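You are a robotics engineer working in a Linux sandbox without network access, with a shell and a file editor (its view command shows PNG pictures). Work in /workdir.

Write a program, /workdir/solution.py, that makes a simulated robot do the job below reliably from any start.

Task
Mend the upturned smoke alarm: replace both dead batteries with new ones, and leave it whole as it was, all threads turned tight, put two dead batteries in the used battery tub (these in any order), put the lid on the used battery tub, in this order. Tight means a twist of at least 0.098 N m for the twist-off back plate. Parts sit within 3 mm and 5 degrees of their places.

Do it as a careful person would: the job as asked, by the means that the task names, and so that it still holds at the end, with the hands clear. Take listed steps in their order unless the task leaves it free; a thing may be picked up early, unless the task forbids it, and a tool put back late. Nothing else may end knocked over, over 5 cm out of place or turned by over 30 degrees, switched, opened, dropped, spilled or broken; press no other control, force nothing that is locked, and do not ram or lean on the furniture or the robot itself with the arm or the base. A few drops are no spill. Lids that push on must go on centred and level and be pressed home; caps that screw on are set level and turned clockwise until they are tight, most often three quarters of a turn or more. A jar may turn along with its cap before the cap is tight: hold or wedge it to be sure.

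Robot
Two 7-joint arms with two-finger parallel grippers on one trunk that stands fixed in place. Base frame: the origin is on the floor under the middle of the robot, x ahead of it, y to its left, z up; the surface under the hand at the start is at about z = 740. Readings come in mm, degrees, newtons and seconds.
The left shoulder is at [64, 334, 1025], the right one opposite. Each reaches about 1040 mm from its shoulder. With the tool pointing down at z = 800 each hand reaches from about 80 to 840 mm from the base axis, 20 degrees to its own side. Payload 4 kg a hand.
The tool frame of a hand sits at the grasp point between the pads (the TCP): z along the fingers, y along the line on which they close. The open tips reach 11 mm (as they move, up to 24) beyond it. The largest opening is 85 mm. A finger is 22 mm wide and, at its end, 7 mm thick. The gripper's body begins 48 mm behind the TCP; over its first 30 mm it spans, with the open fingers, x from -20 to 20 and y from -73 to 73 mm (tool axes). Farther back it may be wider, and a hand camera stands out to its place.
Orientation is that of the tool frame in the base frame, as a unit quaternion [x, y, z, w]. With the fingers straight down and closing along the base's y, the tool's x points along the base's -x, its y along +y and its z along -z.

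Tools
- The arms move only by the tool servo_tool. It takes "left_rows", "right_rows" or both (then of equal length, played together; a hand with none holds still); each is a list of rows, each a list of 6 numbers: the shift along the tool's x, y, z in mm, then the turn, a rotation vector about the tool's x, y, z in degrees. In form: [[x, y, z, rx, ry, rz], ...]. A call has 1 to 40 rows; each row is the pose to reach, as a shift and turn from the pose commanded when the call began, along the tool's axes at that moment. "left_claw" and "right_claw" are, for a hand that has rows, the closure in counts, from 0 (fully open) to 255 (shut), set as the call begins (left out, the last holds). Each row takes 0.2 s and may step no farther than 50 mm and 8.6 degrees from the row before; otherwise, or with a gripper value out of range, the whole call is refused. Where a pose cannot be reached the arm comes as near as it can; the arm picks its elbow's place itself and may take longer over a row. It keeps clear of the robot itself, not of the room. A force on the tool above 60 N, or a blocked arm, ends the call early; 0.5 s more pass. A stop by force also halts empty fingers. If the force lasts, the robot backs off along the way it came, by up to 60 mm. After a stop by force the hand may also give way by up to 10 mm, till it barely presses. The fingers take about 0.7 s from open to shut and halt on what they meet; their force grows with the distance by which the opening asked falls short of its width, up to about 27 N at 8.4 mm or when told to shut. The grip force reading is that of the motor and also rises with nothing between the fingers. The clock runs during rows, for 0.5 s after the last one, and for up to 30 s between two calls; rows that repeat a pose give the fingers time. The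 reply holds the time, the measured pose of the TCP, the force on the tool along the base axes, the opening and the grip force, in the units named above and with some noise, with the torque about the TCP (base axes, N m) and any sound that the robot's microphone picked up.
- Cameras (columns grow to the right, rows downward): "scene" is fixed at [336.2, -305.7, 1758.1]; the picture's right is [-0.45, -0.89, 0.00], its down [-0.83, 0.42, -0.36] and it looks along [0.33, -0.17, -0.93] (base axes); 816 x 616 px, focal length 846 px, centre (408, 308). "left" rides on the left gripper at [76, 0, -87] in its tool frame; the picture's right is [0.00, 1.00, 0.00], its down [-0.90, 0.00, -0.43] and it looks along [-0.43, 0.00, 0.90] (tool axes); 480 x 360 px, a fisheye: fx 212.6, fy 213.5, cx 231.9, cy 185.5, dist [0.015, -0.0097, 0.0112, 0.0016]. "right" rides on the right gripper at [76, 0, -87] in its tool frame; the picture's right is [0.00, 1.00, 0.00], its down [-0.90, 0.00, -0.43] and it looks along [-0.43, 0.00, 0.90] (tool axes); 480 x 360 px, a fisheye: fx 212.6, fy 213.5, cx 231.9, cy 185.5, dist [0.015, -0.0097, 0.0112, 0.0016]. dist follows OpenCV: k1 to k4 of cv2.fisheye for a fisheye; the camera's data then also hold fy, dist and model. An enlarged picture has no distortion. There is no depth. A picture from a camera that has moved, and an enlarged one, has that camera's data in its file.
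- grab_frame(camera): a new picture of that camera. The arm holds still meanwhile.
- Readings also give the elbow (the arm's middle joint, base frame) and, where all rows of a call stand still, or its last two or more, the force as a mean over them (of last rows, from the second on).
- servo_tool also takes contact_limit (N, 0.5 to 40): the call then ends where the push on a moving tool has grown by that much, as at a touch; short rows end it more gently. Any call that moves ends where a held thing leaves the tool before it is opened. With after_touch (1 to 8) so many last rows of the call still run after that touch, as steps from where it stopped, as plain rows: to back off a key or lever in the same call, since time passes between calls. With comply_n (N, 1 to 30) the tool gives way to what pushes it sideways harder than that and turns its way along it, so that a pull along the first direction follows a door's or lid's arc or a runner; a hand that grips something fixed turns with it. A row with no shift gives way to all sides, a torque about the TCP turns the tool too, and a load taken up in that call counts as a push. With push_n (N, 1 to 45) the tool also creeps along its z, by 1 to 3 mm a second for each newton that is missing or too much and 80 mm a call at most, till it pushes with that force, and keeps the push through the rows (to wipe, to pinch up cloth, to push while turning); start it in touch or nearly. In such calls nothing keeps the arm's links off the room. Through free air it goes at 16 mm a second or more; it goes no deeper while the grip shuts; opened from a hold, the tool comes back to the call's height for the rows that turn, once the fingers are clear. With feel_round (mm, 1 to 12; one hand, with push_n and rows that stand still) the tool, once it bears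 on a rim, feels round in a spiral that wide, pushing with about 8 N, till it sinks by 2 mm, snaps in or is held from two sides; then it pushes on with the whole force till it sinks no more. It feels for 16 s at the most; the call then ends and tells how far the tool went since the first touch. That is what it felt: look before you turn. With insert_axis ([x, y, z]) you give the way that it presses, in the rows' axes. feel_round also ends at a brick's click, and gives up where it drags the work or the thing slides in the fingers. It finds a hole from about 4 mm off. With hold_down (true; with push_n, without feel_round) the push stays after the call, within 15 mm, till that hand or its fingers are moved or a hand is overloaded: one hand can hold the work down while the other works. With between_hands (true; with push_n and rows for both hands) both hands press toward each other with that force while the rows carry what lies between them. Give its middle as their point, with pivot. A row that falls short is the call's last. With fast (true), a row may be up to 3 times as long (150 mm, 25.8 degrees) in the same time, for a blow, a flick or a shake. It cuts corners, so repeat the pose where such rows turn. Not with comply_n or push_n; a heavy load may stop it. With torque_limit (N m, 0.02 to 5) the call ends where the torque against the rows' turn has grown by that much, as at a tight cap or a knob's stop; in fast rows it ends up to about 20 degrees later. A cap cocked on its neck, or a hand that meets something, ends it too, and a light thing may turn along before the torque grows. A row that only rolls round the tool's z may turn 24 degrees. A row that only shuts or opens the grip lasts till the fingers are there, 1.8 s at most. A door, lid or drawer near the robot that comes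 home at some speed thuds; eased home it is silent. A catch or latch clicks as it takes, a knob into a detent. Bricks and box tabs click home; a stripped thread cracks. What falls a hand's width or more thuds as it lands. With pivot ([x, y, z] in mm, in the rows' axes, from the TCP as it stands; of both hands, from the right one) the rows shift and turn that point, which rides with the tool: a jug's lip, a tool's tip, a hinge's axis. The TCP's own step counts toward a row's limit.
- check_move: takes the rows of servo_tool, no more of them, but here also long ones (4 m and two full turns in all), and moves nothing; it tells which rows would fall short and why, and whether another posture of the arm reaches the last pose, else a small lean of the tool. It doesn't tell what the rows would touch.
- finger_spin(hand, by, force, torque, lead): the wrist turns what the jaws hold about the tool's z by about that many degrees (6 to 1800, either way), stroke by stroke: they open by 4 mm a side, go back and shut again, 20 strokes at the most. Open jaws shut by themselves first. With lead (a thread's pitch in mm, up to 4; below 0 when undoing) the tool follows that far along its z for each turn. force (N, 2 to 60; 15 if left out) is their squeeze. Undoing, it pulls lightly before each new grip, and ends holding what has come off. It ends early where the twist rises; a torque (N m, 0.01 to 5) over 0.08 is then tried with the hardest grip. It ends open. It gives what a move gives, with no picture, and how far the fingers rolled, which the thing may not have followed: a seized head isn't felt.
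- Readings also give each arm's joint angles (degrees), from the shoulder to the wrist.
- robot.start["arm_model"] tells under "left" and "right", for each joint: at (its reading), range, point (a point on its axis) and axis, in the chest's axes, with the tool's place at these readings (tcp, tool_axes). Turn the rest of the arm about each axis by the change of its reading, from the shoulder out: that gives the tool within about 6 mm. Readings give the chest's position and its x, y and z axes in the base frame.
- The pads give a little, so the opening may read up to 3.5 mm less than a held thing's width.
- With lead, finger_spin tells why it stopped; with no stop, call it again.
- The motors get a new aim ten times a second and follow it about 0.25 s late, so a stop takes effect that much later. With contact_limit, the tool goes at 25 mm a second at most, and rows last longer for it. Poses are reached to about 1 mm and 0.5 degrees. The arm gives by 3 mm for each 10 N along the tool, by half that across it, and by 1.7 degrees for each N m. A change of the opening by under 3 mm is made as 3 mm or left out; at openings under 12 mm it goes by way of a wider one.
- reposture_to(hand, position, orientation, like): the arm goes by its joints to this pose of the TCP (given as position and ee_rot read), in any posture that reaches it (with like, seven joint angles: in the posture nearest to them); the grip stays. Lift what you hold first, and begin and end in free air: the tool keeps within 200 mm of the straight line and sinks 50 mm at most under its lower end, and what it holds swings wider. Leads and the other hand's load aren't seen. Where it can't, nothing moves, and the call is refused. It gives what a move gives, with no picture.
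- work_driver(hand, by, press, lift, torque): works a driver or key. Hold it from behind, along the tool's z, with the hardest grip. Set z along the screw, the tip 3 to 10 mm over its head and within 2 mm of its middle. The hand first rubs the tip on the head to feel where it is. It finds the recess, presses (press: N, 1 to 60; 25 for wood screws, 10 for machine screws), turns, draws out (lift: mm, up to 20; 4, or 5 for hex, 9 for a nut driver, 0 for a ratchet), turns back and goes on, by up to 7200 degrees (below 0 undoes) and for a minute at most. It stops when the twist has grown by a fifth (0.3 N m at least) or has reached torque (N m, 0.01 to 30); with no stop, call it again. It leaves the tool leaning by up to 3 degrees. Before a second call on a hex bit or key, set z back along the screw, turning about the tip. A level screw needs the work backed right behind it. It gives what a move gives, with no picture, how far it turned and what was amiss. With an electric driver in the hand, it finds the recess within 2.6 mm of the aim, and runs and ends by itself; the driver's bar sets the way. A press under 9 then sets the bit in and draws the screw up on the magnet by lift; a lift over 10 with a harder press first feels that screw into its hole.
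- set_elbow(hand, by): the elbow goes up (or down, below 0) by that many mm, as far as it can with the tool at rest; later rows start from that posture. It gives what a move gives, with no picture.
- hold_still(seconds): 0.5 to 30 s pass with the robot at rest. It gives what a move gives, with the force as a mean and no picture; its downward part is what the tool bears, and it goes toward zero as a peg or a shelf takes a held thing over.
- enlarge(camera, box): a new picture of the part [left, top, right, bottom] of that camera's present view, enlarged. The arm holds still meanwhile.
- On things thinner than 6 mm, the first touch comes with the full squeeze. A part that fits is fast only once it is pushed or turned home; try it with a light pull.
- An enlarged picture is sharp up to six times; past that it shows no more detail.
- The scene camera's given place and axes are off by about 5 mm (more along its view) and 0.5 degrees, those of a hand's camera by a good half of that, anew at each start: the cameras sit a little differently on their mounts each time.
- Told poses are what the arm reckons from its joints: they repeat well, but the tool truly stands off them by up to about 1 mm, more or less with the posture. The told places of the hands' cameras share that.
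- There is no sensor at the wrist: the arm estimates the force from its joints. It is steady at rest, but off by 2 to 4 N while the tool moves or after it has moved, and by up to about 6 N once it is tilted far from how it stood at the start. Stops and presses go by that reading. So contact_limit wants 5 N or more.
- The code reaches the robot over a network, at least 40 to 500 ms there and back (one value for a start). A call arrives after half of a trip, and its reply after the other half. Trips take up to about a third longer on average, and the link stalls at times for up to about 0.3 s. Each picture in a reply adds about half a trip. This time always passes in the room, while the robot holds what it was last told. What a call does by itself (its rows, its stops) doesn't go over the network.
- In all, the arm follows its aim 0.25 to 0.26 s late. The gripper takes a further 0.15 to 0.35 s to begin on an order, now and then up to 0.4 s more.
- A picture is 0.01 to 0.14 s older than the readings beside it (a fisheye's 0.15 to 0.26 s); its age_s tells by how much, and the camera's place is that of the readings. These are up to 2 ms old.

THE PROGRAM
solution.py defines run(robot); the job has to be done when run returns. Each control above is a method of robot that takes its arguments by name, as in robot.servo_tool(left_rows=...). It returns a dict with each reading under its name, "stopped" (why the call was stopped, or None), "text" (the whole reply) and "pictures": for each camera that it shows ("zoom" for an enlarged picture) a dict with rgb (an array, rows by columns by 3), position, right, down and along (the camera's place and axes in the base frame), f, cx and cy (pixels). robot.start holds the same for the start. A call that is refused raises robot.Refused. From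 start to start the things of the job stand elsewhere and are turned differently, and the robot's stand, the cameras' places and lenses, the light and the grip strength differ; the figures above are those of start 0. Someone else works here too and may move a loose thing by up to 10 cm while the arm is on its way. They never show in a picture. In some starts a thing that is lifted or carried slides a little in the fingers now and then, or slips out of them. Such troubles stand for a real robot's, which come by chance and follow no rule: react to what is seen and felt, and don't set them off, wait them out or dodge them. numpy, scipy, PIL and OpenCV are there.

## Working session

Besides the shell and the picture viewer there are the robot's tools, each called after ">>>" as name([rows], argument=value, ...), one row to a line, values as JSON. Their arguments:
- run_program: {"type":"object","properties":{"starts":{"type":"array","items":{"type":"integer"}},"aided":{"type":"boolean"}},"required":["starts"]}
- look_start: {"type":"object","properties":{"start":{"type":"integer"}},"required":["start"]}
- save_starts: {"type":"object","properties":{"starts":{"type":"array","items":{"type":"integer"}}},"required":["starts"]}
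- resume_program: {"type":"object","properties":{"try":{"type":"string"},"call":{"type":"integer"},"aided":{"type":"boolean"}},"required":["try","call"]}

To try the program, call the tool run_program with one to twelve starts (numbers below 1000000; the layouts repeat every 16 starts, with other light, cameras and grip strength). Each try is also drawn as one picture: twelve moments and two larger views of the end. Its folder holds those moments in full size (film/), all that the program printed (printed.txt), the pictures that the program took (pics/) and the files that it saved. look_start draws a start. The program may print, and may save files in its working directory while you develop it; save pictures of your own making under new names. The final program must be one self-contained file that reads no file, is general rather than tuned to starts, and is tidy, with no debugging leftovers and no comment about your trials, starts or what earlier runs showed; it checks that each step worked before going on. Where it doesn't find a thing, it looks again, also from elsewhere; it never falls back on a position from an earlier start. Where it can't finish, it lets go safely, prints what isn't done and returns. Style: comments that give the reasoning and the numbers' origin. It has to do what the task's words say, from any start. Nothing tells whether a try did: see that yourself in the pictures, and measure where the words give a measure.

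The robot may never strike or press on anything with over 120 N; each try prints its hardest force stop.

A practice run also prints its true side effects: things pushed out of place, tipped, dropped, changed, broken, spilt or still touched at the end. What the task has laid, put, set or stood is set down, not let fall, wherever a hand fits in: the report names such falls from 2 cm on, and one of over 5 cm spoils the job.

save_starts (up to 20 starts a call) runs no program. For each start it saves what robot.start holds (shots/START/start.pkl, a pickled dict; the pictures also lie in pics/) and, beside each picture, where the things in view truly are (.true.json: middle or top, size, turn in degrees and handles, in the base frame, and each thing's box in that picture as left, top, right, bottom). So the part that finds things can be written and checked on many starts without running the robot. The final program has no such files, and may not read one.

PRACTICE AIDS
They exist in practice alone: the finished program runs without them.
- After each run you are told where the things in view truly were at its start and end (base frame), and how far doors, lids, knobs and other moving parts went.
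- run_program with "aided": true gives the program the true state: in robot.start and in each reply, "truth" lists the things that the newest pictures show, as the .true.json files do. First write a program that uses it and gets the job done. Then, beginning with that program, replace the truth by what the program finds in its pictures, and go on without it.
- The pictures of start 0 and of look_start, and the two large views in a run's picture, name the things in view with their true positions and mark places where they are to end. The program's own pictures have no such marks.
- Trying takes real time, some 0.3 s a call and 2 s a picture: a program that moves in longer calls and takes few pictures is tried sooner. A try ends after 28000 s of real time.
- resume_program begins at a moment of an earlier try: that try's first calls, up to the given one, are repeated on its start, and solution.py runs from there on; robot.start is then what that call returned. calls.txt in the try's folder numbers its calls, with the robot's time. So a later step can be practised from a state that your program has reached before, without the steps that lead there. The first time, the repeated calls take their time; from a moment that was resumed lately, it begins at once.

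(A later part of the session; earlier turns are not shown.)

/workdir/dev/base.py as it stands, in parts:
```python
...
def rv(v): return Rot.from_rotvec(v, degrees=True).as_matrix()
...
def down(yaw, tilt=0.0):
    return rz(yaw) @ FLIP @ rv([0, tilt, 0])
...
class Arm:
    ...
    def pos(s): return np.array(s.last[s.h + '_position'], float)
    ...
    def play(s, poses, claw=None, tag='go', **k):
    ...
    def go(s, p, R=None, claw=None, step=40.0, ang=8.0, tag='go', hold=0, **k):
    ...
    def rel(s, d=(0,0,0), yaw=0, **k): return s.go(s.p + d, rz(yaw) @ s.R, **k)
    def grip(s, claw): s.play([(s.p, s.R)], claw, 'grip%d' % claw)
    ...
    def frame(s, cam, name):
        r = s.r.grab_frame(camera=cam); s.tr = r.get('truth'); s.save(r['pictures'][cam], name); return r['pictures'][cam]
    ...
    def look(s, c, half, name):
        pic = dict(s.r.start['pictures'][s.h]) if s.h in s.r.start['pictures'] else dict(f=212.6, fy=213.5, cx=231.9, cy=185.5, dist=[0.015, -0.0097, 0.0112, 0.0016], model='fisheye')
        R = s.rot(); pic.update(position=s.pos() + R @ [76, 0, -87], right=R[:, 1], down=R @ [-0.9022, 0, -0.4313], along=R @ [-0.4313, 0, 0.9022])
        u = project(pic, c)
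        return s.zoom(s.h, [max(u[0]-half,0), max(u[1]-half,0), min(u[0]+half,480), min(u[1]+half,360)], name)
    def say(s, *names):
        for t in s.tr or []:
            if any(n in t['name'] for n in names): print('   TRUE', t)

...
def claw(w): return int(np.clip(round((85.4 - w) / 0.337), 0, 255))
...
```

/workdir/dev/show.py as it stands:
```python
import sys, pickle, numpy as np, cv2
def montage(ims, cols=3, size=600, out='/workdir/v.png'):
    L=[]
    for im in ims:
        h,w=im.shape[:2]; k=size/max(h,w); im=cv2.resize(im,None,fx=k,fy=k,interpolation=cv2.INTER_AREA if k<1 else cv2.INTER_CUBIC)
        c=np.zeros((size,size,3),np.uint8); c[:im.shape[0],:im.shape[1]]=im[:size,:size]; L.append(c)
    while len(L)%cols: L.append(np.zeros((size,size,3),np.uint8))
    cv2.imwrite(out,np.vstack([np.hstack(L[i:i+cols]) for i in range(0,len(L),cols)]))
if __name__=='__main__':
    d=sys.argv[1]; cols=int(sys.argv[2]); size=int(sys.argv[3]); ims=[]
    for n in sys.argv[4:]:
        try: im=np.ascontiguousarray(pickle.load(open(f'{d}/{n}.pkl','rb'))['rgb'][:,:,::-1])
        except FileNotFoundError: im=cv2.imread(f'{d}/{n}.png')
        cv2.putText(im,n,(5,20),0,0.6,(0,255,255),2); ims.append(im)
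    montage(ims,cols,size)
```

```bash
cd /workdir; cut -c1-190 runs/006_start0/printed.txt | sed -n 8,32p;  python3 dev/show.py runs/006_start0 3 450 dead0 tub0 tubin0
```

```text
go       t 13.0 p [ 559.9 -420.   775.3] yaw 89.8 e [-0.1  0.   0.3] [-0.1 -0.1 -0.2] F [ 0.7  0.6 -0.6] T [-0.28, 0.22, 0.06] op 54.0 26.6  
go       t 14.8 p [ 559.9 -420.2  763.4] yaw 89.9 e [-0.1 -0.2  0. ] [-0.1 -0.1 -0.1] F [ 0.  -0.4 -1.9] T [0.08, 0.11, -0.04] op 54.0 26.8 STOP (right hand): the force on the tool changed b
grip46   t 16.0 p [ 559.9 -420.2  763.4] yaw 89.9 e [-0.1 -0.2  0. ] [-0.1 -0.1 -0.1] F [ 0.  -0.5 -2.2] T [0.09, 0.1, -0.03] op 70.0 0.0  
go       t 17.2 p [ 559.8 -420.1  860.4] yaw 89.9 e [-0.2 -0.1  0.4] [-0.1 -0.2 -0.1] F [ 0.8 -0.1 -0.3] T [-0.05, 0.33, -0.11] op 70.0 0.1  
go       t 18.8 p [ 691.1 -420.2  847.5] yaw 90.0 e [-0.02  0.1   0.25] [0.  0.2 0. ] F [-0.7 -0.8  2.1] T [0.01, -0.08, 0.18] op 18.0 0.1  
go       t 19.8 p [ 688.7 -420.   819.8] yaw 89.9 e [0.02 0.3  0.44] [-0.   0.  -0.1] F [-2.3 -1.  -0.8] T [0.23, -0.28, 0.04] op 18.0 0.0  
go       t 21.6 p [ 686.8 -420.6  802.4] yaw 90.1 e [-0.31 -0.3   0.97] [0.  0.  0.1] F [-2.6 -0.6  2.4] T [0.06, -0.16, -0.22] op 17.6 0.1  
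   depth 5.060520391448267
grip255  t 22.8 p [ 686.5 -420.3  801.6] yaw 90.1 e [-0.61  0.    0.17] [0.  0.  0.1] F [-2.9 -0.5  1.1] T [0.07, -0.17, -0.19] op 14.0 26.5  
pull     t 23.6 p [ 686.3 -420.3  801.8] yaw 90.1 e [-0.81  0.   -1.13] [0.  0.  0.1] F [-2.4 -0.7 -1.3] T [0.06, -0.18, -0.2] op 14.0 27.0  
pull     t 24.4 p [ 687.  -420.3  804.2] yaw 90.1 e [-0.11  0.   -0.23] [ 0.  -0.1  0.1] F [-1.8 -0.8 -1.6] T [0.19, -0.13, -0.11] op 14.0 26.5  
pull     t 25.2 p [ 687.3 -420.2  805.4] yaw 90.1 e [ 0.19  0.1  -0.53] [0.  0.  0.1] F [-1.5 -1.  -2.5] T [0.22, -0.14, -0.1] op 14.0 26.8  
pull     t 26.1 p [ 687.3 -420.3  807.6] yaw 90.1 e [0.19 0.   0.17] [ 0.  -0.1  0.1] F [-2.  -1.  -2.1] T [0.3, -0.2, -0.12] op 14.0 26.4  
pull     t 26.9 p [ 687.4 -420.2  808.1] yaw 90.1 e [ 0.29  0.1  -0.83] [0.  0.  0.1] F [-2.  -1.2 -2.1] T [0.3, -0.2, -0.14] op 14.0 27.0  
pull     t 27.7 p [ 687.3 -420.8  810.7] yaw 89.9 e [ 0.19 -0.5   0.27] [-0.1 -0.1 -0.1] F [-1.7 -1.3 -2.1] T [0.06, -0.16, -0.04] op 14.0 26.9  
go       t 28.8 p [ 684.8 -420.2  860. ] yaw 89.9 e [-0.7 -0.2  0. ] [ 0.1  0.2 -0.1] F [-2.1 -0.7 -2.3] T [0.03, -0.07, -0.13] op 14.0 26.8  
   TRUE {'name': 'dead battery', 'centre': [685.0, -420.0, 842.0], 'size': [50.0, 14.0, 14.0], 'yaw': -90.0, 'tilt': 5, 'foot_top_z': [834.0, 850.0]}
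   TRUE {'name': 'dead battery', 'centre': [714.0, -420.0, 837.0], 'size': [50.0, 14.0, 14.0], 'yaw': -90.0, 'tilt': 5, 'foot_top_z': [829.0, 845.0]}
go       t 30.6 p [ 693.7 -233.6  860.5] yaw 91.9 e [ 0.7 -0.6  0.5] [-0.3 -0.2 -0.1] F [ 0.   1.3 -2.3] T [-0.16, 0.07, 0.02] op 14.0 26.7  
go       t 31.6 p [ 696.5 -232.2  825.3] yaw 91.9 e [ 3.5  0.8 15.3] [-0.1 -1.3 -0.1] F [-3.   0.4 18.7] T [-0.85, 0.16, -0.17] op 14.0 26.8  
go       t 32.8 p [ 696.8 -231.9  825.4] yaw 91.9 e [3.8 1.1 0. ] [-0.1 -1.5 -0.1] F [0.3 0.5 1.7] T [-0.25, 0.12, 0.07] op 14.0 27.3 STOP (right hand): the force on the tool changed by as m
grip207  t 34.1 p [ 696.5 -232.1  825.3] yaw 91.9 e [ 3.5  0.9 -0.1] [ 0.  -1.5 -0.1] F [0.3 0.7 0.7] T [-0.23, 0.24, 0.05] op 15.6 0.0  
   TRUE {'name': 'dead battery', 'centre': [696.0, -232.0, 806.0], 'size': [50.0, 14.0, 14.0], 'yaw': -88.0, 'tilt': 10, 'foot_top_z': [798.0, 814.0]}
   TRUE {'name': 'dead battery', 'centre': [725.0, -232.0, 812.0], 'size': [50.0, 14.0, 14.0], 'yaw': -90.0, 'tilt': 16, 'foot_top_z': [803.0, 821.0]}
   TRUE {'name': 'used battery tub', 'top': [695.0, -233.0, 748.0], 'size': [82.0, 44.0], 'yaw': 92.0}
```

View /workdir/v.png

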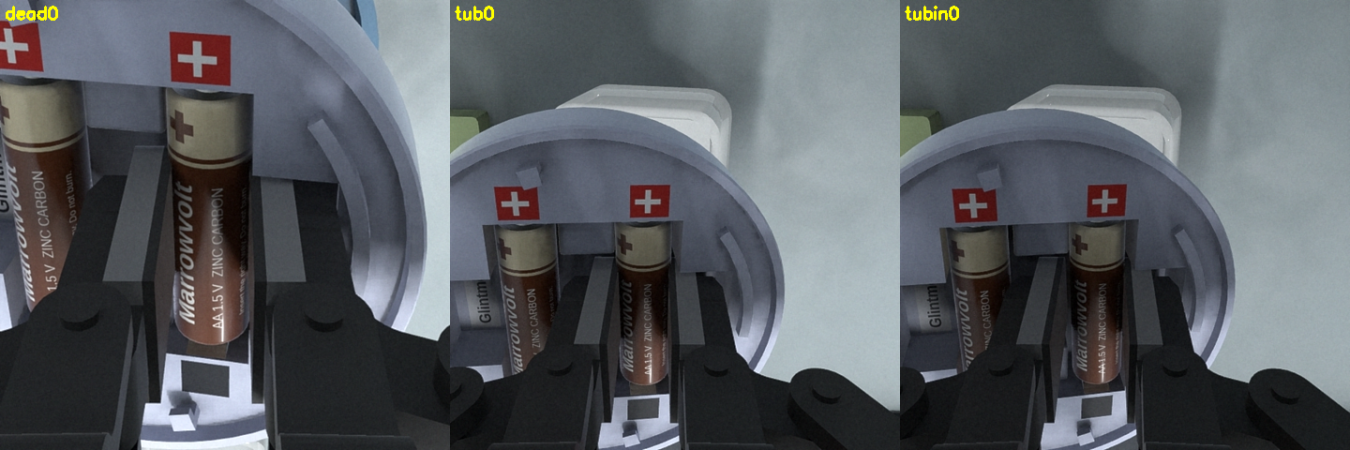

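```bash
cd /workdir; sed -n 9,20p runs/006_start0/calls.txt; cat dev/base.py > solution.py; cat >> solution.py <<'EOF'

def run(robot):
    a = Arm(robot)
    a.p = np.array([560,-420,860.]); a.R = down(90)
    x = 685.5
    R = rv([0, 3, 0]) @ down(90); z = R[:, 2]
    b = np.array([x, -420.3, 783.])
    at = lambda d: b - z * (24.5 - d)
    a.go(at(-40), R, claw=claw(17.5))
    a.go(at(-12))
    a.go(at(3.5), contact_limit=6, step=3)
    print('   depth', (a.pos() - at(0)) @ z)
    a.grip(255)
    piv = b + [0, 25, -3]
    p0, R0 = a.p.copy(), a.R.copy()
    for t in range(3, 22, 3):
        Q = rv([-t, 0, 0])
        a.go(piv + Q @ (p0 - piv) - [0,0,0.5], Q @ R0, ang=1.5, tag='lever%d' % t)
        a.look(b, 80, 'l%d' % t); a.say('dead', 'alarm')
    a.rel([0,0,10], step=3)
    a.look(b, 80, 'up'); a.say('dead', 'alarm')
EOF
```

```text
9 14.8 s servo_tool
10 16.0 s servo_tool
11 17.2 s servo_tool
12 18.8 s servo_tool
13 19.8 s servo_tool
14 21.6 s servo_tool
15 22.8 s servo_tool
16 23.6 s servo_tool
17 24.4 s servo_tool
18 25.2 s servo_tool
19 26.1 s servo_tool
20 26.9 s servo_tool
```

>>> resume_program(try="006_start0", call=11, aided=true)

```text
start 0: the program ran to its end; ended at 34 s after 20 calls; force stops 0; side effects: sv dead a is still touched; picture: runs/007_start0/film.png
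truly, at the start (base frame, mm): fresh battery middle [664.0, -638.0, 751.0], turned -53.0 degrees; fresh battery middle [702.0, -610.0, 751.0], turned 127.0 degrees; twist-off back plate middle [700.0, -420.0, 795.0], turned -90.0 degrees; dead battery middle [715.0, -421.0, 783.0], turned -90.0 degrees; used battery tub top [693.0, -233.0, 744.0], turned 92.0 degrees; used battery tub middle [693.0, -233.0, 758.0], turned 92.0 degrees; small clear tray middle [683.0, -624.0, 746.0], turned -53.0 degrees; upturned smoke alarm middle [700.0, -420.0, 771.0], turned -90.0 degrees; white terminal plug middle [596.0, 11.0, 756.0], turned -90.0 degrees; orange terminal plug middle [596.0, -41.0, 756.0], turned -90.0 degrees; blue terminal plug middle [596.0, 63.0, 756.0], turned -90.0 degrees; yellow terminal plug middle [596.0, -93.0, 756.0], turned -90.0 degrees; grey relay middle [654.0, 11.0, 758.0], turned -90.0 degrees; red fuse carrier middle [654.0, -41.0, 756.0], turned -90.0 degrees; grey relay middle [654.0, 63.0, 758.0], turned -90.0 degrees; red fuse carrier middle [654.0, -93.0, 756.0], turned -90.0 degrees
truly, at the end (base frame, mm): fresh battery middle [664.0, -638.0, 751.0], turned -53.0 degrees; fresh battery middle [702.0, -610.0, 751.0], turned 127.0 degrees; twist-off back plate middle [560.0, -420.0, 744.0], turned -90.0 degrees; dead battery middle [685.0, -418.0, 802.0], turned -90.0 degrees; dead battery middle [714.0, -420.0, 783.0], turned -91.0 degrees; upturned smoke alarm middle [700.0, -419.0, 771.0], turned -91.0 degrees; small clear tray middle [683.0, -624.0, 746.0], turned -53.0 degrees; green tub lid middle [786.0, -217.0, 745.0], turned -89.0 degrees; battery leaflet middle [949.0, -440.0, 873.0], turned -85.0 degrees; red fuse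 carrier middle [654.0, -93.0, 756.0], turned -90.0 degrees; wing nut middle [712.0, -93.0, 755.0], turned -90.0 degrees; yellow terminal plug middle [596.0, -93.0, 756.0], turned -90.0 degrees; display unit middle [783.0, -67.0, 757.0], turned -90.0 degrees; white terminal plug middle [596.0, 11.0, 756.0], turned -90.0 degrees; orange terminal plug middle [596.0, -41.0, 756.0], turned -90.0 degrees; blue terminal plug middle [596.0, 63.0, 756.0], turned -90.0 degrees
 'yaw': -90.0, 'tilt': 10, 'foot_top_z': [744.0, 809.0]}
lever15  t 29.5 p [ 686.3 -413.2  809.9] yaw 89.3 e [-0.3   0.04  0.78] [ 0.3 -0.  -0.3] F [-2.2  0.5 -0.4] T [0.15, -0.21, -0.09] op 14.0 26.7  
   TRUE {'name': 'dead battery', 'centre': [685.0, -419.0, 790.0], 'size': [50.0, 14.0, 14.0], 'yaw': -90.0, 'tilt': 15, 'foot_top_z': [777.0, 803.0]}
   TRUE {'name': 'dead battery', 'centre': [714.0, -419.0, 789.0], 'size': [50.0, 14.0, 14.0], 'yaw': -90.0, 'tilt': 10, 'foot_top_z': [778.0, 800.0]}
   TRUE {'name': 'upturned smoke alarm', 'centre': [700.0, -420.0, 777.0], 'size': [100.0, 100.0, 47.0], 'yaw': -90.0, 'tilt': 10, 'foot_top_z': [744.0, 810.0]}
lever18  t 30.9 p [ 686.4 -411.8  810.8] yaw 89.3 e [-0.2  -0.13  0.78] [ 0.3 -0.1 -0.3] F [-2.8  0.6  0.5] T [0.1, -0.24, 0.1] op 14.0 26.3  
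   TRUE {'name': 'dead battery', 'centre': [685.0, -418.0, 791.0], 'size': [50.0, 14.0, 14.0], 'yaw': -90.0, 'tilt': 18, 'foot_top_z': [777.0, 806.0]}
   TRUE {'name': 'dead battery', 'centre': [714.0, -419.0, 789.0], 'size': [50.0, 14.0, 14.0], 'yaw': -90.0, 'tilt': 10, 'foot_top_z': [778.0, 800.0]}
   TRUE {'name': 'upturned smoke alarm', 'centre': [700.0, -420.0, 777.0], 'size': [100.0, 100.0, 47.0], 'yaw': -90.0, 'tilt': 10, 'foot_top_z': [744.0, 810.0]}
lever21  t 32.3 p [ 686.6 -411.6  811.5] yaw 89.1 e [ 0.   -1.55  0.66] [ 0.3  0.1 -0.4] F [-2.1 -0.7 -1. ] T [-0.13, -0.36, 0.05] op 14.0 27.1  ['heard: pop']
   TRUE {'name': 'dead battery', 'centre': [685.0, -419.0, 791.0], 'size': [50.0, 14.0, 14.0], 'yaw': -90.0, 'tilt': 21, 'foot_top_z': [776.0, 807.0]}
   TRUE {'name': 'dead battery', 'centre': [714.0, -420.0, 783.0], 'size': [50.0, 14.0, 14.0], 'yaw': -90.0, 'tilt': 0, 'foot_top_z': [776.0, 790.0]}
   TRUE {'name': 'upturned smoke alarm', 'centre': [700.0, -419.0, 771.0], 'size': [100.0, 100.0, 47.0], 'yaw': -90.0, 'tilt': 0, 'foot_top_z': [748.0, 795.0]}
go       t 33.9 p [ 686.4 -410.5  821. ] yaw 89.1 e [-0.2  -0.45  0.16] [ 0.3  0.1 -0.4] F [-1.5 -0.5 -1.1] T [0.02, -0.08, -0.02] op 14.0 26.9  
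   TRUE {'name': 'dead battery', 'centre': [685.0, -418.0, 802.0], 'size': [50.0, 14.0, 14.0], 'yaw': -90.0, 'tilt': 21, 'foot_top_z': [786.0, 817.0]}
   TRUE {'name': 'dead battery', 'centre': [714.0, -420.0, 783.0], 'size': [50.0, 14.0, 14.0], 'yaw': -91.0, 'tilt': 0, 'foot_top_z': [776.0, 790.0]}
   TRUE {'name': 'upturned smoke alarm', 'centre': [700.0, -419.0, 771.0], 'size': [100.0, 100.0, 47.0], 'yaw': -91.0, 'tilt': 0, 'foot_top_z': [748.0, 795.0]}
```

```bash
cd /workdir; cut -c1-170 runs/007_start0/printed.txt | sed -n 1,22p;  python3 dev/show.py runs/007_start0 4 400 l6 l12 l18 up
```

```text
go       t 18.7 p [ 689.  -420.5  847.2] yaw 89.9 e [ 0.12 -0.2  -0.21] [ 0.2  0.1 -0.1] F [-0.4 -1.   1.9] T [0.08, -0.02, 0.23] op 18.0 0.0  
go       t 19.6 p [ 687.1 -420.9  819.3] yaw 90.0 e [-0.31 -0.6  -0.15] [ 0.2 -0.  -0. ] F [-2.3 -0.2 -1.1] T [-0.02, -0.34, -0.03] op 18.0 0.1  
go       t 21.4 p [ 686.5 -420.3  804.1] yaw 90.0 e [-0.1   0.    0.13] [ 0.2 -0.  -0. ] F [-2.3 -0.2  0.3] T [-0.06, -0.1, -0.17] op 18.0 0.0  
   depth 3.3765808604354732
grip255  t 22.7 p [ 686.4 -420.4  804.1] yaw 90.0 e [-0.2  -0.1   0.13] [ 0.2 -0.  -0. ] F [-2.7 -0.1  0.2] T [-0.05, -0.22, -0.19] op 14.0 26.8  
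lever3   t 23.9 p [ 686.5 -419.7  805.1] yaw 89.8 e [-0.1  -0.69  0.35] [ 0.2 -0.  -0.1] F [-1.8 -0.7  0.7] T [-0.05, -0.13, -0.05] op 14.0 27.2  
   TRUE {'name': 'dead battery', 'centre': [686.0, -421.0, 784.0], 'size': [50.0, 14.0, 14.0], 'yaw': -90.0, 'tilt': 3, 'foot_top_z': [776.0, 793.0]}
   TRUE {'name': 'dead battery', 'centre': [715.0, -421.0, 784.0], 'size': [50.0, 14.0, 14.0], 'yaw': -90.0, 'tilt': 3, 'foot_top_z': [776.0, 793.0]}
   TRUE {'name': 'upturned smoke alarm', 'centre': [700.0, -421.0, 773.0], 'size': [100.0, 100.0, 47.0], 'yaw': -90.0, 'tilt': 3, 'foot_top_z': [747.0, 798.0]}
lever6   t 25.3 p [ 686.4 -417.3  806.7] yaw 89.7 e [-0.2   0.36  0.75] [-0.2 -0.  -0.2] F [-1.6 -1.5 -0.2] T [0.1, -0.16, -0.06] op 14.0 26.3  
   TRUE {'name': 'dead battery', 'centre': [685.0, -420.0, 786.0], 'size': [50.0, 14.0, 14.0], 'yaw': -90.0, 'tilt': 6, 'foot_top_z': [776.0, 796.0]}
   TRUE {'name': 'dead battery', 'centre': [714.0, -420.0, 787.0], 'size': [50.0, 14.0, 14.0], 'yaw': -90.0, 'tilt': 6, 'foot_top_z': [777.0, 796.0]}
   TRUE {'name': 'upturned smoke alarm', 'centre': [700.0, -420.0, 775.0], 'size': [100.0, 100.0, 47.0], 'yaw': -90.0, 'tilt': 6, 'foot_top_z': [746.0, 803.0]}
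lever9   t 26.7 p [ 686.5 -415.8  808. ] yaw 89.7 e [-0.1   0.44  0.91] [ 0.2 -0.  -0.1] F [-1.5 -1.1 -0.5] T [0.1, -0.29, 0.07] op 14.0 26.8  
   TRUE {'name': 'dead battery', 'centre': [685.0, -419.0, 788.0], 'size': [50.0, 14.0, 14.0], 'yaw': -90.0, 'tilt': 9, 'foot_top_z': [777.0, 798.0]}
   TRUE {'name': 'dead battery', 'centre': [714.0, -419.0, 788.0], 'size': [50.0, 14.0, 14.0], 'yaw': -90.0, 'tilt': 9, 'foot_top_z': [777.0, 799.0]}
   TRUE {'name': 'upturned smoke alarm', 'centre': [700.0, -420.0, 776.0], 'size': [100.0, 100.0, 47.0], 'yaw': -90.0, 'tilt': 9, 'foot_top_z': [745.0, 808.0]}
lever12  t 28.1 p [ 686.4 -414.4  808.9] yaw 89.6 e [-0.2   0.37  0.75] [ 0.2  0.  -0.1] F [-1.3  0.4  0.5] T [-0.03, -0.28, -0.06] op 14.0 27.0  
   TRUE {'name': 'dead battery', 'centre': [685.0, -419.0, 789.0], 'size': [50.0, 14.0, 14.0], 'yaw': -90.0, 'tilt': 12, 'foot_top_z': [777.0, 801.0]}
   TRUE {'name': 'dead battery', 'centre': [714.0, -419.0, 789.0], 'size': [50.0, 14.0, 14.0], 'yaw': -90.0, 'tilt': 10, 'foot_top_z': [778.0, 800.0]}
   TRUE {'name': 'upturned smoke alarm', 'centre': [700.0, -420.0, 777.0], 'size': [100.0, 100.0, 47.0], 'yaw': -90.0, 'tilt': 10, 'foot_top_z': [744.0, 809.0]}
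lever15  t 29.5 p [ 686.3 -413.2  809.9] yaw 89.3 e [-0.3   0.04  0.78] [ 0.3 -0.  -0.3] F [-2.2  0.5 -0.4] T [0.15, -0.21, -0.09] op 14.0 26.7  
```

View /workdir/v.png

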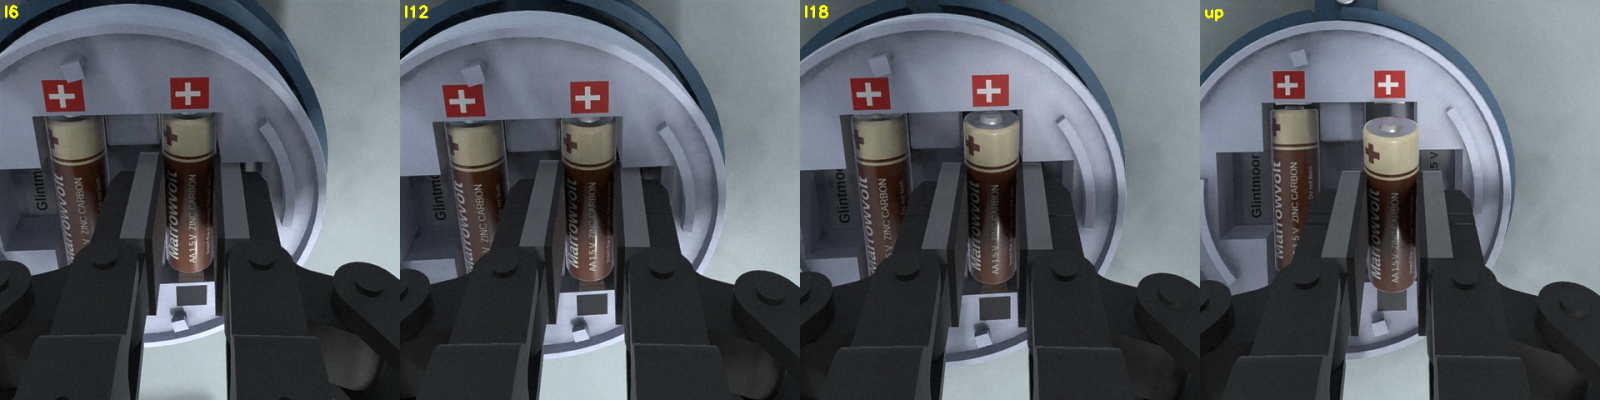

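```bash
cd /workdir; cat dev/base.py > solution.py; cat >> solution.py <<'EOF'

def run(robot):
    a = Arm(robot)
    a.p = np.array([560,-420,860.]); a.R = down(90)
    for k, x in enumerate((685.5, 714.5)):
        R = rv([0, 3 if k == 0 else -3, 0]) @ down(90); z = R[:, 2]
        b = np.array([x, -420.3, 783.])
        at = lambda d: b - z * (24.5 - d)
        a.go(at(-40), R, claw=claw(17.5))
        a.go(at(-12))
        a.go(at(3.5), contact_limit=6, step=3)
        print('   depth', (a.pos() - at(0)) @ z)
        a.grip(255)
        piv = b + [0, 25, -3]
        p0, R0 = a.p.copy(), a.R.copy()
        pre = 3.0 if k == 0 else 5.0
        for t in range(0, 25, 3):
            Q = rv([-t, 0, 0])
            a.go(piv + Q @ (p0 - piv) - [0,0,pre], Q @ R0, ang=1.5, tag='lever%d' % t)
            pop = 'pop' in a.last['text']
            a.look(b, 80, 'l%d_%d' % (k, t)); print('    ', [(t['name'][:4], t['centre'], t['tilt']) for t in a.tr if 'dead' in t['name'] or 'alarm' in t['name']])
            if pop: break
        a.rel([0,0,15], step=3)
        a.go([x,-420,860], down(90))
        a.look(a.p - [0,0,20], 60, 'dead%d' % k); a.say('dead')
        if a.last['right_opening'] < 10: return
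        t = np.array([693, -233, 860])
        a.go(t, down(92))
        a.go(t - [0,0,50])
        a.look([693,-233,760], 90, 'tub%d' % k)
        a.go(t - [0,0,105], contact_limit=6, step=4)
        a.grip(claw(15.5))
        a.look([693,-233,760], 90, 'tubin%d' % k); a.say('dead', 'tub')
        a.go(t - [0,0,40], step=15)
        a.go(t)
        a.look([693,-233,760], 70, 'tubafter%d' % k); a.say('dead', 'tub')
    a.go([700,-420,850], down(90), claw=0)
    a.look([700,-420,790], 70, 'empty90')
    a.go([700,-420,850], down(270))
    a.look([700,-420,790], 70, 'empty270')
    a.go([700,-420,850], down(180))
    a.look([700,-420,790], 70, 'empty180')
EOF
```

```text
(no output)
```

>>> resume_program(try="006_start0", call=11, aided=true)

```text
start 0: the program ran to its end; ended at 92 s after 75 calls; force stops 0; side effects: sv alarm was pushed out of place; picture: runs/008_start0/film.png
truly, at the start (base frame, mm): fresh battery middle [664.0, -638.0, 751.0], turned -53.0 degrees; fresh battery middle [702.0, -610.0, 751.0], turned 127.0 degrees; twist-off back plate middle [700.0, -420.0, 795.0], turned -90.0 degrees; dead battery middle [715.0, -421.0, 783.0], turned -90.0 degrees; used battery tub top [693.0, -233.0, 744.0], turned 92.0 degrees; used battery tub middle [693.0, -233.0, 758.0], turned 92.0 degrees; small clear tray middle [683.0, -624.0, 746.0], turned -53.0 degrees; upturned smoke alarm middle [700.0, -420.0, 771.0], turned -90.0 degrees; white terminal plug middle [596.0, 11.0, 756.0], turned -90.0 degrees; orange terminal plug middle [596.0, -41.0, 756.0], turned -90.0 degrees; blue terminal plug middle [596.0, 63.0, 756.0], turned -90.0 degrees; yellow terminal plug middle [596.0, -93.0, 756.0], turned -90.0 degrees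; grey relay middle [654.0, 11.0, 758.0], turned -90.0 degrees; red fuse carrier middle [654.0, -41.0, 756.0], turned -90.0 degrees; grey relay middle [654.0, 63.0, 758.0], turned -90.0 degrees; red fuse carrier middle [654.0, -93.0, 756.0], turned -90.0 degrees
truly, at the end (base frame, mm): fresh battery middle [664.0, -638.0, 751.0], turned -53.0 degrees; fresh battery middle [702.0, -610.0, 751.0], turned 127.0 degrees; twist-off back plate middle [560.0, -420.0, 744.0], turned -90.0 degrees; dead battery middle [665.0, -237.0, 751.0], turned -94.0 degrees; dead battery middle [696.0, -235.0, 800.0], turned -75.0 degrees; used battery tub middle [674.0, -236.0, 758.0], turned 87.0 degrees; upturned smoke alarm middle [677.0, -238.0, 791.0], turned -74.0 degrees; small clear tray middle [683.0, -624.0, 746.0], turned -53.0 degrees; battery leaflet middle [949.0, -440.0, 873.0], turned -85.0 degrees; green tub lid middle [786.0, -217.0, 745.0], turned -89.0 degrees; wing nut middle [712.0, -93.0, 755.0], turned -90.0 degrees; red fuse carrier middle [654.0, -93.0, 756.0], turned -90.0 degrees; yellow terminal plug middle [596.0, -93.0, 756.0], turned -90.0 degrees; white terminal plug middle [596.0, 11.0, 756.0], turned -90.0 degrees; orange terminal plug middle [596.0, -41.0, 756.0], turned -90.0 degrees; blue terminal plug middle [596.0, 63.0, 756.0], turned -90.0 degrees
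tool changed by as much as was asked; the commanded pose now lies on the row's line, as far along as t 
grip207  t 76.7 p [ 692.7 -233.2  819.8] yaw 91.9 e [-0.3 -0.2 -0.7] [-0.3 -0.2 -0.1] F [-1.9 -0.2  0.3] T [-0.07, -0.2, 0.16] op 16.4 1.0  
   TRUE {'name': 'dead battery', 'centre': [665.0, -237.0, 751.0], 'size': [50.0, 14.0, 14.0], 'yaw': -94.0, 'tilt': 86, 'foot_top_z': [744.0, 759.0]}
   TRUE {'name': 'dead battery', 'centre': [693.0, -234.0, 800.0], 'size': [50.0, 14.0, 14.0], 'yaw': -82.0, 'tilt': 5, 'foot_top_z': [791.0, 810.0]}
   TRUE {'name': 'used battery tub', 'top': [674.0, -235.0, 744.0], 'size': [82.0, 44.0], 'yaw': 87.0}
   TRUE {'name': 'used battery tub', 'centre': [674.0, -235.0, 758.0], 'size': [90.0, 52.0, 36.0], 'yaw': 87.0, 'tilt': 0, 'foot_top_z': [740.0, 776.0]}
   TRUE {'name': 'green tub lid', 'centre': [786.0, -217.0, 745.0], 'size': [96.0, 58.0, 11.0], 'yaw': -89.0, 'tilt': 0, 'foot_top_z': [740.0, 751.0]}
go       t 77.7 p [ 692.7 -233.1  819.8] yaw 91.9 e [-0.3 -0.1 -0.2] [-0.3 -0.2 -0.1] F [-2.  -0.3  0.1] T [-0.08, -0.19, 0.17] op 16.4 1.7  
go       t 79.4 p [ 692.9 -232.3  858. ] yaw 91.9 e [-0.1  0.7 -2. ] [-0.   0.  -0.1] F [-0.1 -1.5 -1.6] T [0.35, 0.02, 0.03] op 16.0 0.0  
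   TRUE {'name': 'dead battery', 'centre': [665.0, -237.0, 751.0], 'size': [50.0, 14.0, 14.0], 'yaw': -94.0, 'tilt': 85, 'foot_top_z': [744.0, 759.0]}
   TRUE {'name': 'dead battery', 'centre': [696.0, -235.0, 800.0], 'size': [50.0, 14.0, 14.0], 'yaw': -75.0, 'tilt': 6, 'foot_top_z': [790.0, 809.0]}
   TRUE {'name': 'used battery tub', 'top': [674.0, -236.0, 744.0], 'size': [82.0, 44.0], 'yaw': 87.0}
   TRUE {'name': 'used battery tub', 'centre': [674.0, -236.0, 758.0], 'size': [90.0, 52.0, 36.0], 'yaw': 87.0, 'tilt': 0, 'foot_top_z': [740.0, 776.0]}
   TRUE {'name': 'green tub lid', 'centre': [786.0, -217.0, 745.0], 'size': [96.0, 58.0, 11.0], 'yaw': -89.0, 'tilt': 0, 'foot_top_z': [740.0, 751.0]}
go       t 81.9 p [ 700.4 -418.8  849. ] yaw 90.0 e [ 0.4  1.2 -1. ] [0.  0.2 0. ] F [ 0.9 -0.6  0.4] T [0.0, 0.2, 0.02] op 85.2 0.2  
go       t 87.5 p [ 700.  -419.8  848.8] yaw 246.6 e [ 0.   0.2 -1.2] [-0.2  0.   0.1] F [ 0.5 -0.7 -0.5] T [0.04, 0.13, 0.16] op 85.2 0.0  
go       t 88.8 p [ 700.2 -420.3  849.6] yaw 269.8 e [ 0.2 -0.3 -0.4] [-0.3 -0.3 -0.2] F [-0.1  0.  -0.2] T [-0.13, 0.08, -0.04] op 85.2 0.0  
go       t 92.0 p [ 700.5 -420.2  849.4] yaw 180.1 e [ 0.5 -0.2 -0.6] [0.1 0.1 0.1] F [-1.2 -0.1 -0.7] T [0.0, -0.12, 0.07] op 85.2 0.0
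```

```bash
cd /workdir; d=$(ls -d runs/* | tail -1); cut -c1-200 $d/printed.txt | grep -v "tub lid\|'top'" | sed -n 3,70p;  python3 dev/show.py $d 4 450 dead0 tubin0 tubafter0 tubin1 tubafter1 empty90 empty270 empty180
```

```text
go       t 21.4 p [ 686.8 -420.3  803.9] yaw 89.9 e [ 0.2   0.   -0.07] [ 0.1 -0.  -0.1] F [-2.4 -0.2  0.4] T [-0.11, -0.24, -0.16] op 18.0 0.0  
   depth 3.560605980513553
grip255  t 22.6 p [ 686.7 -420.3  803.7] yaw 89.9 e [ 0.1   0.   -0.27] [ 0.1 -0.  -0.1] F [-2.8 -0.1  0.6] T [-0.11, -0.25, -0.16] op 14.0 26.8  
lever0   t 23.5 p [ 686.8 -420.3  803.7] yaw 89.9 e [0.2  0.   2.73] [ 0.1 -0.  -0.1] F [-3.5  0.1  3.4] T [-0.12, -0.22, -0.16] op 14.0 27.1  
     [('dead', [686.0, -421.0, 783.0], 1), ('dead', [715.0, -421.0, 783.0], 0), ('uptu', [700.0, -420.0, 771.0], 0)]
lever3   t 24.9 p [ 687.2 -418.7  804.2] yaw 89.8 e [0.6  0.31 1.95] [ 0.4  0.1 -0.1] F [-2.6  0.6  3. ] T [0.3, -0.37, -0.01] op 14.0 26.9  
     [('dead', [686.0, -420.0, 784.0], 3), ('dead', [715.0, -420.0, 784.0], 2), ('uptu', [701.0, -420.0, 772.0], 2)]
lever6   t 26.3 p [ 687.1 -417.5  805.6] yaw 89.7 e [0.5  0.16 2.15] [ 0.2 -0.  -0.2] F [-3.1  0.4  2.8] T [0.31, -0.29, 0.05] op 14.0 26.8  
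     [('dead', [686.0, -420.0, 785.0], 5), ('dead', [715.0, -420.0, 786.0], 5), ('uptu', [701.0, -420.0, 774.0], 5)]
lever9   t 27.9 p [ 686.9 -416.1  806.2] yaw 89.6 e [0.3  0.14 1.61] [ 0.1 -0.  -0.2] F [-1.6  0.   0.7] T [0.0, -0.26, -0.02] op 14.0 27.1  
     [('dead', [686.0, -420.0, 786.0], 7), ('dead', [715.0, -419.0, 787.0], 7), ('uptu', [701.0, -420.0, 775.0], 7)]
lever12  t 29.3 p [ 686.8 -414.5  807.1] yaw 89.5 e [0.2  0.27 1.45] [ 0.1 -0.  -0.2] F [-2.8  0.1  1.5] T [0.3, -0.27, 0.11] op 14.0 26.8  
     [('dead', [686.0, -419.0, 788.0], 10), ('dead', [715.0, -419.0, 789.0], 9), ('uptu', [701.0, -420.0, 776.0], 9)]
lever15  t 30.7 p [ 686.9 -413.3  808. ] yaw 89.5 e [ 0.3  -0.06  1.38] [ 0.2 -0.1 -0.1] F [-2.4  0.5  1.5] T [0.13, -0.12, -0.02] op 14.0 26.6  
     [('dead', [686.0, -419.0, 789.0], 12), ('dead', [715.0, -418.0, 789.0], 10), ('uptu', [701.0, -420.0, 777.0], 10)]
lever18  t 32.1 p [ 686.8 -412.2  808.6] yaw 89.4 e [ 0.2  -0.53  1.08] [ 0.3 -0.2 -0.1] F [-2.6  0.1  1. ] T [-0.17, -0.18, -0.03] op 14.0 26.7  
     [('dead', [686.0, -418.0, 790.0], 14), ('dead', [715.0, -418.0, 789.0], 10), ('uptu', [701.0, -420.0, 777.0], 10)]
lever21  t 33.5 p [ 686.7 -410.6  809.4] yaw 89.2 e [ 0.1  -0.55  1.06] [-0.  -0.1 -0.3] F [-0.3 -2.3  0.1] T [-0.01, -0.17, 0.07] op 14.0 26.3  
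     [('dead', [686.0, -418.0, 791.0], 17), ('dead', [715.0, -418.0, 789.0], 10), ('uptu', [701.0, -420.0, 777.0], 10)]
lever24  t 35.0 p [ 686.2 -409.5  810.4] yaw 89.2 e [-0.4  -1.11  1.33] [-0.3 -0.3 -0.1] F [ 0.3 -2.7  1.3] T [-0.12, -0.23, -0.04] op 14.0 27.1  
     [('dead', [685.0, -418.0, 792.0], 21), ('dead', [715.0, -418.0, 789.0], 10), ('uptu', [700.0, -420.0, 777.0], 10)]
go       t 36.8 p [ 686.1 -408.2  824.3] yaw 89.3 e [-0.5   0.19  0.23] [-0.1 -0.1 -0.1] F [-2.3 -0.5 -2.2] T [-0.12, -0.29, -0.06] op 14.0 26.7  ['heard: pop']
go       t 38.2 p [ 685.  -419.9  860.4] yaw 89.8 e [-0.5  0.1  0.4] [-0.  -0.2 -0.2] F [-0.7  0.6 -0.8] T [-0.16, -0.02, 0.08] op 14.0 26.4  
   TRUE {'name': 'dead battery', 'centre': [685.0, -421.0, 841.0], 'size': [50.0, 14.0, 14.0], 'yaw': -90.0, 'tilt': 5, 'foot_top_z': [832.0, 850.0]}
   TRUE {'name': 'dead battery', 'centre': [715.0, -420.0, 783.0], 'size': [50.0, 14.0, 14.0], 'yaw': -91.0, 'tilt': 0, 'foot_top_z': [776.0, 790.0]}
go       t 40.0 p [ 693.3 -233.   860. ] yaw 91.7 e [0.3 0.  0. ] [ 0.1 -0.2 -0.3] F [ 0.3  0.3 -1.7] T [0.09, -0.02, 0.09] op 14.0 26.3  
go       t 41.0 p [ 693.1 -233.1  810.3] yaw 91.7 e [ 0.1 -0.1  0.3] [ 0.2 -0.3 -0.3] F [ 0.  -1.  -0.4] T [0.14, 0.14, 0.01] op 14.0 27.1  
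go       t 44.1 p [ 693.3 -233.1  772.5] yaw 91.7 e [ 0.3 -0.1  0. ] [ 0.2 -0.2 -0.3] F [0.2 0.1 1.3] T [-0.02, 0.14, 0.09] op 14.0 26.7 STOP  (right hand): the force on the tool changed by as much as
grip207  t 45.5 p [ 693.  -233.1  772.3] yaw 91.6 e [ 0.  -0.1 -0.2] [-0.2 -0.  -0.4] F [ 0.1 -0.2  1.4] T [0.07, 0.02, 0.13] op 16.0 0.1  
   TRUE {'name': 'dead battery', 'centre': [693.0, -233.0, 751.0], 'size': [50.0, 14.0, 14.0], 'yaw': -88.0, 'tilt': 0, 'foot_top_z': [744.0, 758.0]}
   TRUE {'name': 'dead battery', 'centre': [715.0, -420.0, 783.0], 'size': [50.0, 14.0, 14.0], 'yaw': -91.0, 'tilt': 0, 'foot_top_z': [776.0, 790.0]}
   TRUE {'name': 'used battery tub', 'centre': [693.0, -233.0, 758.0], 'size': [90.0, 52.0, 36.0], 'yaw': 92.0, 'tilt': 0, 'foot_top_z': [740.0, 776.0]}
go       t 47.1 p [ 693.  -233.   820.3] yaw 91.6 e [0.  0.  0.3] [-0.2 -0.  -0.4] F [-1.4 -0.6 -0.4] T [0.29, 0.04, 0.0] op 16.0 0.0  
go       t 48.6 p [ 691.9 -233.2  857.9] yaw 91.6 e [-1.1 -0.2 -2.1] [-0.2 -0.  -0.4] F [-1.   0.  -1.7] T [-0.14, 0.09, 0.02] op 16.0 0.2  
   TRUE {'name': 'dead battery', 'centre': [693.0, -233.0, 751.0], 'size': [50.0, 14.0, 14.0], 'yaw': -88.0, 'tilt': 0, 'foot_top_z': [744.0, 758.0]}
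   TRUE {'name': 'dead battery', 'centre': [715.0, -420.0, 783.0], 'size': [50.0, 14.0, 14.0], 'yaw': -91.0, 'tilt': 0, 'foot_top_z': [776.0, 790.0]}
   TRUE {'name': 'used battery tub', 'centre': [693.0, -233.0, 758.0], 'size': [90.0, 52.0, 36.0], 'yaw': 92.0, 'tilt': 0, 'foot_top_z': [740.0, 776.0]}
go       t 51.2 p [ 711.2 -419.5  848.2] yaw 90.0 e [0.08 0.8  0.79] [-0.2  0.2 -0. ] F [-0.7  0.7 -1.3] T [-0.28, 0.21, -0.05] op 18.8 0.0  
go       t 52.0 p [ 713.4 -419.7  821.4] yaw 90.0 e [0.81 0.6  1.95] [-0.1  0.2 -0. ] F [ 0.3  0.1 -0.1] T [-0.18, 0.17, -0.04] op 18.8 0.1  
go       t 54.6 p [ 713.3 -419.9  803.6] yaw 90.0 e [-0.1   0.4  -0.37] [-0.2  0.2 -0. ] F [1.6 0.1 0.5] T [-0.04, 0.33, 0.0] op 18.8 0.0  
   depth 3.8654284365641693
grip255  t 55.8 p [ 712.9 -420.7  803.7] yaw 90.0 e [-0.5  -0.4  -0.27] [-0.2  0.2 -0. ] F [1.4 0.  0.7] T [0.04, 0.22, -0.04] op 14.0 27.3  
lever0   t 56.6 p [ 713.8 -420.8  803.4] yaw 90.0 e [ 0.4  -0.5   4.43] [-0.1  0.  -0. ] F [-0.8  0.1  6.7] T [-0.02, 0.24, -0.03] op 14.0 27.2  
     [('dead', [693.0, -233.0, 751.0], 0), ('dead', [715.0, -420.0, 783.0], 0), ('uptu', [700.0, -420.0, 772.0], 1)]
lever3   t 58.0 p [ 713.7 -419.3  803.5] yaw 90.2 e [ 0.3  -0.29  3.25] [ 0.3 -0.3  0.2] F [ 0.9 -1.8  4. ] T [0.22, 0.13, 0.02] op 14.0 26.8  
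     [('dead', [693.0, -233.0, 751.0], 0), ('dead', [715.0, -420.0, 783.0], 1), ('uptu', [700.0, -420.0, 772.0], 1)]
lever6   t 59.5 p [ 713.8 -417.8  804.5] yaw 90.3 e [ 0.4  -0.14  3.05] [ 0.2 -0.1  0.2] F [ 0.6 -2.2  4.3] T [0.45, 0.46, -0.01] op 14.0 27.2  
     [('dead', [693.0, -233.0, 751.0], 0), ('dead', [715.0, -420.0, 784.0], 3), ('uptu', [700.0, -419.0, 773.0], 3)]
lever9   t 60.9 p [ 713.6 -416.4  805.7] yaw 90.0 e [ 0.2  -0.16  3.11] [ 0.2 -0.3 -0.2] F [ 0.9 -2.1  4. ] T [0.47, 0.13, -0.06] op 14.0 27.1  
     [('dead', [693.0, -233.0, 751.0], 0), ('dead', [715.0, -419.0, 786.0], 6), ('uptu', [700.0, -419.0, 774.0], 6)]
lever12  t 62.3 p [ 713.8 -415.3  806. ] yaw 90.2 e [ 0.4  -0.53  2.35] [ 0.3 -0.4 -0.1] F [ 0.  -1.4  3.5] T [0.1, 0.1, 0.06] op 14.0 25.9  
     [('dead', [693.0, -233.0, 751.0], 0), ('dead', [715.0, -419.0, 787.0], 8), ('uptu', [700.0, -420.0, 775.0], 7)]
lever15  t 63.7 p [ 713.8 -413.9  806.9] yaw 90.2 e [ 0.4  -0.66  2.28] [ 0.2 -0.3 -0.2] F [-0.3 -1.4  3.7] T [0.12, -0.26, -0.05] op 14.0 26.9  
     [('dead', [693.0, -233.0, 751.0], 0), ('dead', [715.0, -419.0, 788.0], 10), ('uptu', [700.0, -420.0, 777.0], 9)]
lever18  t 65.1 p [ 713.9 -412.5  807.4] yaw 90.3 e [ 0.5  -0.83  1.88] [-0.1  0.  -0.2] F [ 0.3 -1.5  4.1] T [-0.09, 0.0, 0.06] op 14.0 27.2  
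     [('dead', [693.0, -233.0, 751.0], 0), ('dead', [715.0, -418.0, 789.0], 12), ('uptu', [700.0, -420.0, 777.0], 10)]
lever21  t 66.5 p [ 713.9 -411.4  808.5] yaw 90.2 e [ 0.5  -1.35  2.16] [-0.  -0.  -0.4] F [ 0.5 -2.3  4.2] T [0.16, -0.05, -0.14] op 14.0 27.0  
     [('dead', [693.0, -233.0, 751.0], 0), ('dead', [715.0, -418.0, 790.0], 15), ('uptu', [700.0, -420.0, 777.0], 10)]
lever24  t 67.9 p [ 713.8 -410.2  809. ] yaw 90.3 e [ 0.4  -1.81  1.93] [-0.1 -0.1 -0.3] F [ 0.9 -3.6  2.8] T [0.2, 0.13, -0.09] op 14.0 27.1  
     [('dead', [693.0, -233.0, 751.0], 0), ('dead', [715.0, -418.0, 791.0], 18), ('uptu', [700.0, -420.0, 777.0], 10)]
go       t 69.7 p [ 713.  -407.7  822.1] yaw 90.6 e [-0.4   0.69  0.03] [-0.   0.  -0.1] F [ 0.  -1.4 -0.9] T [-0.02, -0.03, -0.07] op 14.0 26.9  
go       t 71.1 p [ 714.8 -419.9  859.6] yaw 90.0 e [ 0.3  0.1 -0.4] [0.2 0.1 0. ] F [-1.9  1.3 -2.4] T [-0.2, -0.3, 0.12] op 14.0 26.6  
   TRUE {'name': 'dead battery', 'centre': [693.0, -233.0, 751.0], 'size': [50.0, 14.0, 14.0], 'yaw': -88.0, 'tilt': 0, 'foot_top_z': [744.0, 758.0]}
   TRUE {'name': 'dead battery', 'centre': [715.0, -420.0, 840.0], 'size': [50.0, 14.0, 14.0], 'yaw': -90.0, 'tilt': 7, 'foot_top_z': [830.0, 850.0]}
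go       t 72.9 p [ 693.3 -233.5  859.3] yaw 91.6 e [ 0.3 -0.5 -0.7] [-0.3 -0.2 -0.4] F [-1.7 -0.7 -2.4] T [0.02, -0.22, -0.2] op 14.0 26.5  
go       t 74.0 p [ 694.8 -232.7  820.2] yaw 91.8 e [ 1.8  0.3 10.2] [ 0.2 -0.3 -0.2] F [-4.5 -0.4 14.2] T [-0.03, 0.16, 0.12] op 14.0 26.9  
go       t 75.3 p [ 694.1 -232.8  820.5] yaw 91.8 e [1.1 0.2 0. ] [ 0.3 -0.4 -0.2] F [-1.6  0.1  1.1] T [0.01, -0.15, 0.02] op 14.0 27.0 STOP (right hand): the force on the tool changed by as much as 
grip207  t 76.7 p [ 692.7 -233.2  819.8] yaw 91.9 e [-0.3 -0.2 -0.7] [-0.3 -0.2 -0.1] F [-1.9 -0.2  0.3] T [-0.07, -0.2, 0.16] op 16.4 1.0  
```

```bash
cd /workdir; cat dev/base.py > solution.py; cat >> solution.py <<'EOF'

def run(robot):
    a = Arm(robot); L = Arm(robot, 'left')
    a.p = np.array([560,-420,860.]); a.R = down(90)
    c = np.array([700, -420, 795.])
    u = c - [64, 334, 795]; u /= np.linalg.norm(u); az = np.degrees(np.arctan2(u[1], u[0]))
    RL = down(az + 180, 60); zl = RL[:, 2]; print(az, RL)
    park = np.array([376, 100, 1040.])
    L.go(park, down(az + 180), claw=255)
    print(L.last['left_joint angles'])
    touch = c - 50 * u - 24.3 * zl
    for k, x in enumerate((685.5, 714.5)):
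        a.go([700,-420,850], down(90), claw=claw(17.5))
        L.go(touch - 40 * zl, RL)
        print(L.last['left_joint angles'], L.last['left_elbow'])
        L.go(touch - 10 * zl, RL)
        L.go(touch + 8 * zl, RL, contact_limit=6, step=4)
        print('   in', (L.pos() - touch) @ zl)
        L.play([(L.p, L.R)] * 5, tag='press', push_n=20, hold_down=True)
        a.look(c, 80, 'held%d' % k); print('    ', [(t['name'][:4], t['centre'], t['tilt']) for t in a.tr if 'dead' in t['name'] or 'alarm' in t['name']])
        a.frame('left', 'left%d' % k)
        al = np.array([t['centre'] for t in a.tr if 'alarm' in t['name']][0])
        R = rv([0, 3 if k == 0 else -3, 0]) @ down(90); z = R[:, 2]
        b = np.array([x - 700 + al[0], al[1] - 0.3, 783.])
        at = lambda d: b - z * (24.5 - d)
        a.go(at(-12), R)
        a.go(at(3.5), contact_limit=6, step=3)
        print('   depth', (a.pos() - at(0)) @ z)
        a.grip(255)
        a.frame('scene', 'scene%d' % k)
        for t in range(12):
            a.rel([0,0,2], tag='pull')
            pop = 'pop' in a.last['text']
            print('    left', a.last['left_position'], a.last['left_ft_force'])
            a.frame('left', 'l%d_%d' % (k, t)); print('    ', [(t['name'][:4], t['centre'], t['tilt']) for t in a.tr if 'dead' in t['name'] or 'alarm' in t['name']])
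            if pop: break
        a.rel([0,0,15], step=5)
        a.go([x,-420,860], down(90))
        L.last = a.last; L.p = L.pos()
        L.go(touch - 40 * zl, RL)
        L.go(park, down(az + 180))
        a.look(a.p - [0,0,20], 60, 'dead%d' % k); a.say('dead', 'alarm')
        if a.last['right_opening'] < 10 or not pop: return
        t = np.array([693, -233, 860])
        a.go(t, down(92))
        a.go(t - [0,0,50])
        a.look([693,-233,760], 90, 'tub%d' % k)
        a.go(t - [0,0,105], contact_limit=6, step=4)
        a.grip(claw(15.5))
        a.look([693,-233,760], 90, 'tubin%d' % k); a.say('dead', 'tub')
        a.go(t - [0,0,40], step=15)
        a.go(t)
        a.look([693,-233,760], 70, 'tubafter%d' % k); a.say('dead', 'tub')
    a.go([700,-420,850], down(90), claw=0)
    a.look([700,-420,790], 70, 'empty90')
    a.go([700,-420,850], down(270))
    a.look([700,-420,790], 70, 'empty270')
    a.go([700,-420,850], down(180))
    a.look([700,-420,790], 70, 'empty180')
EOF
```

```text
(no output)
```

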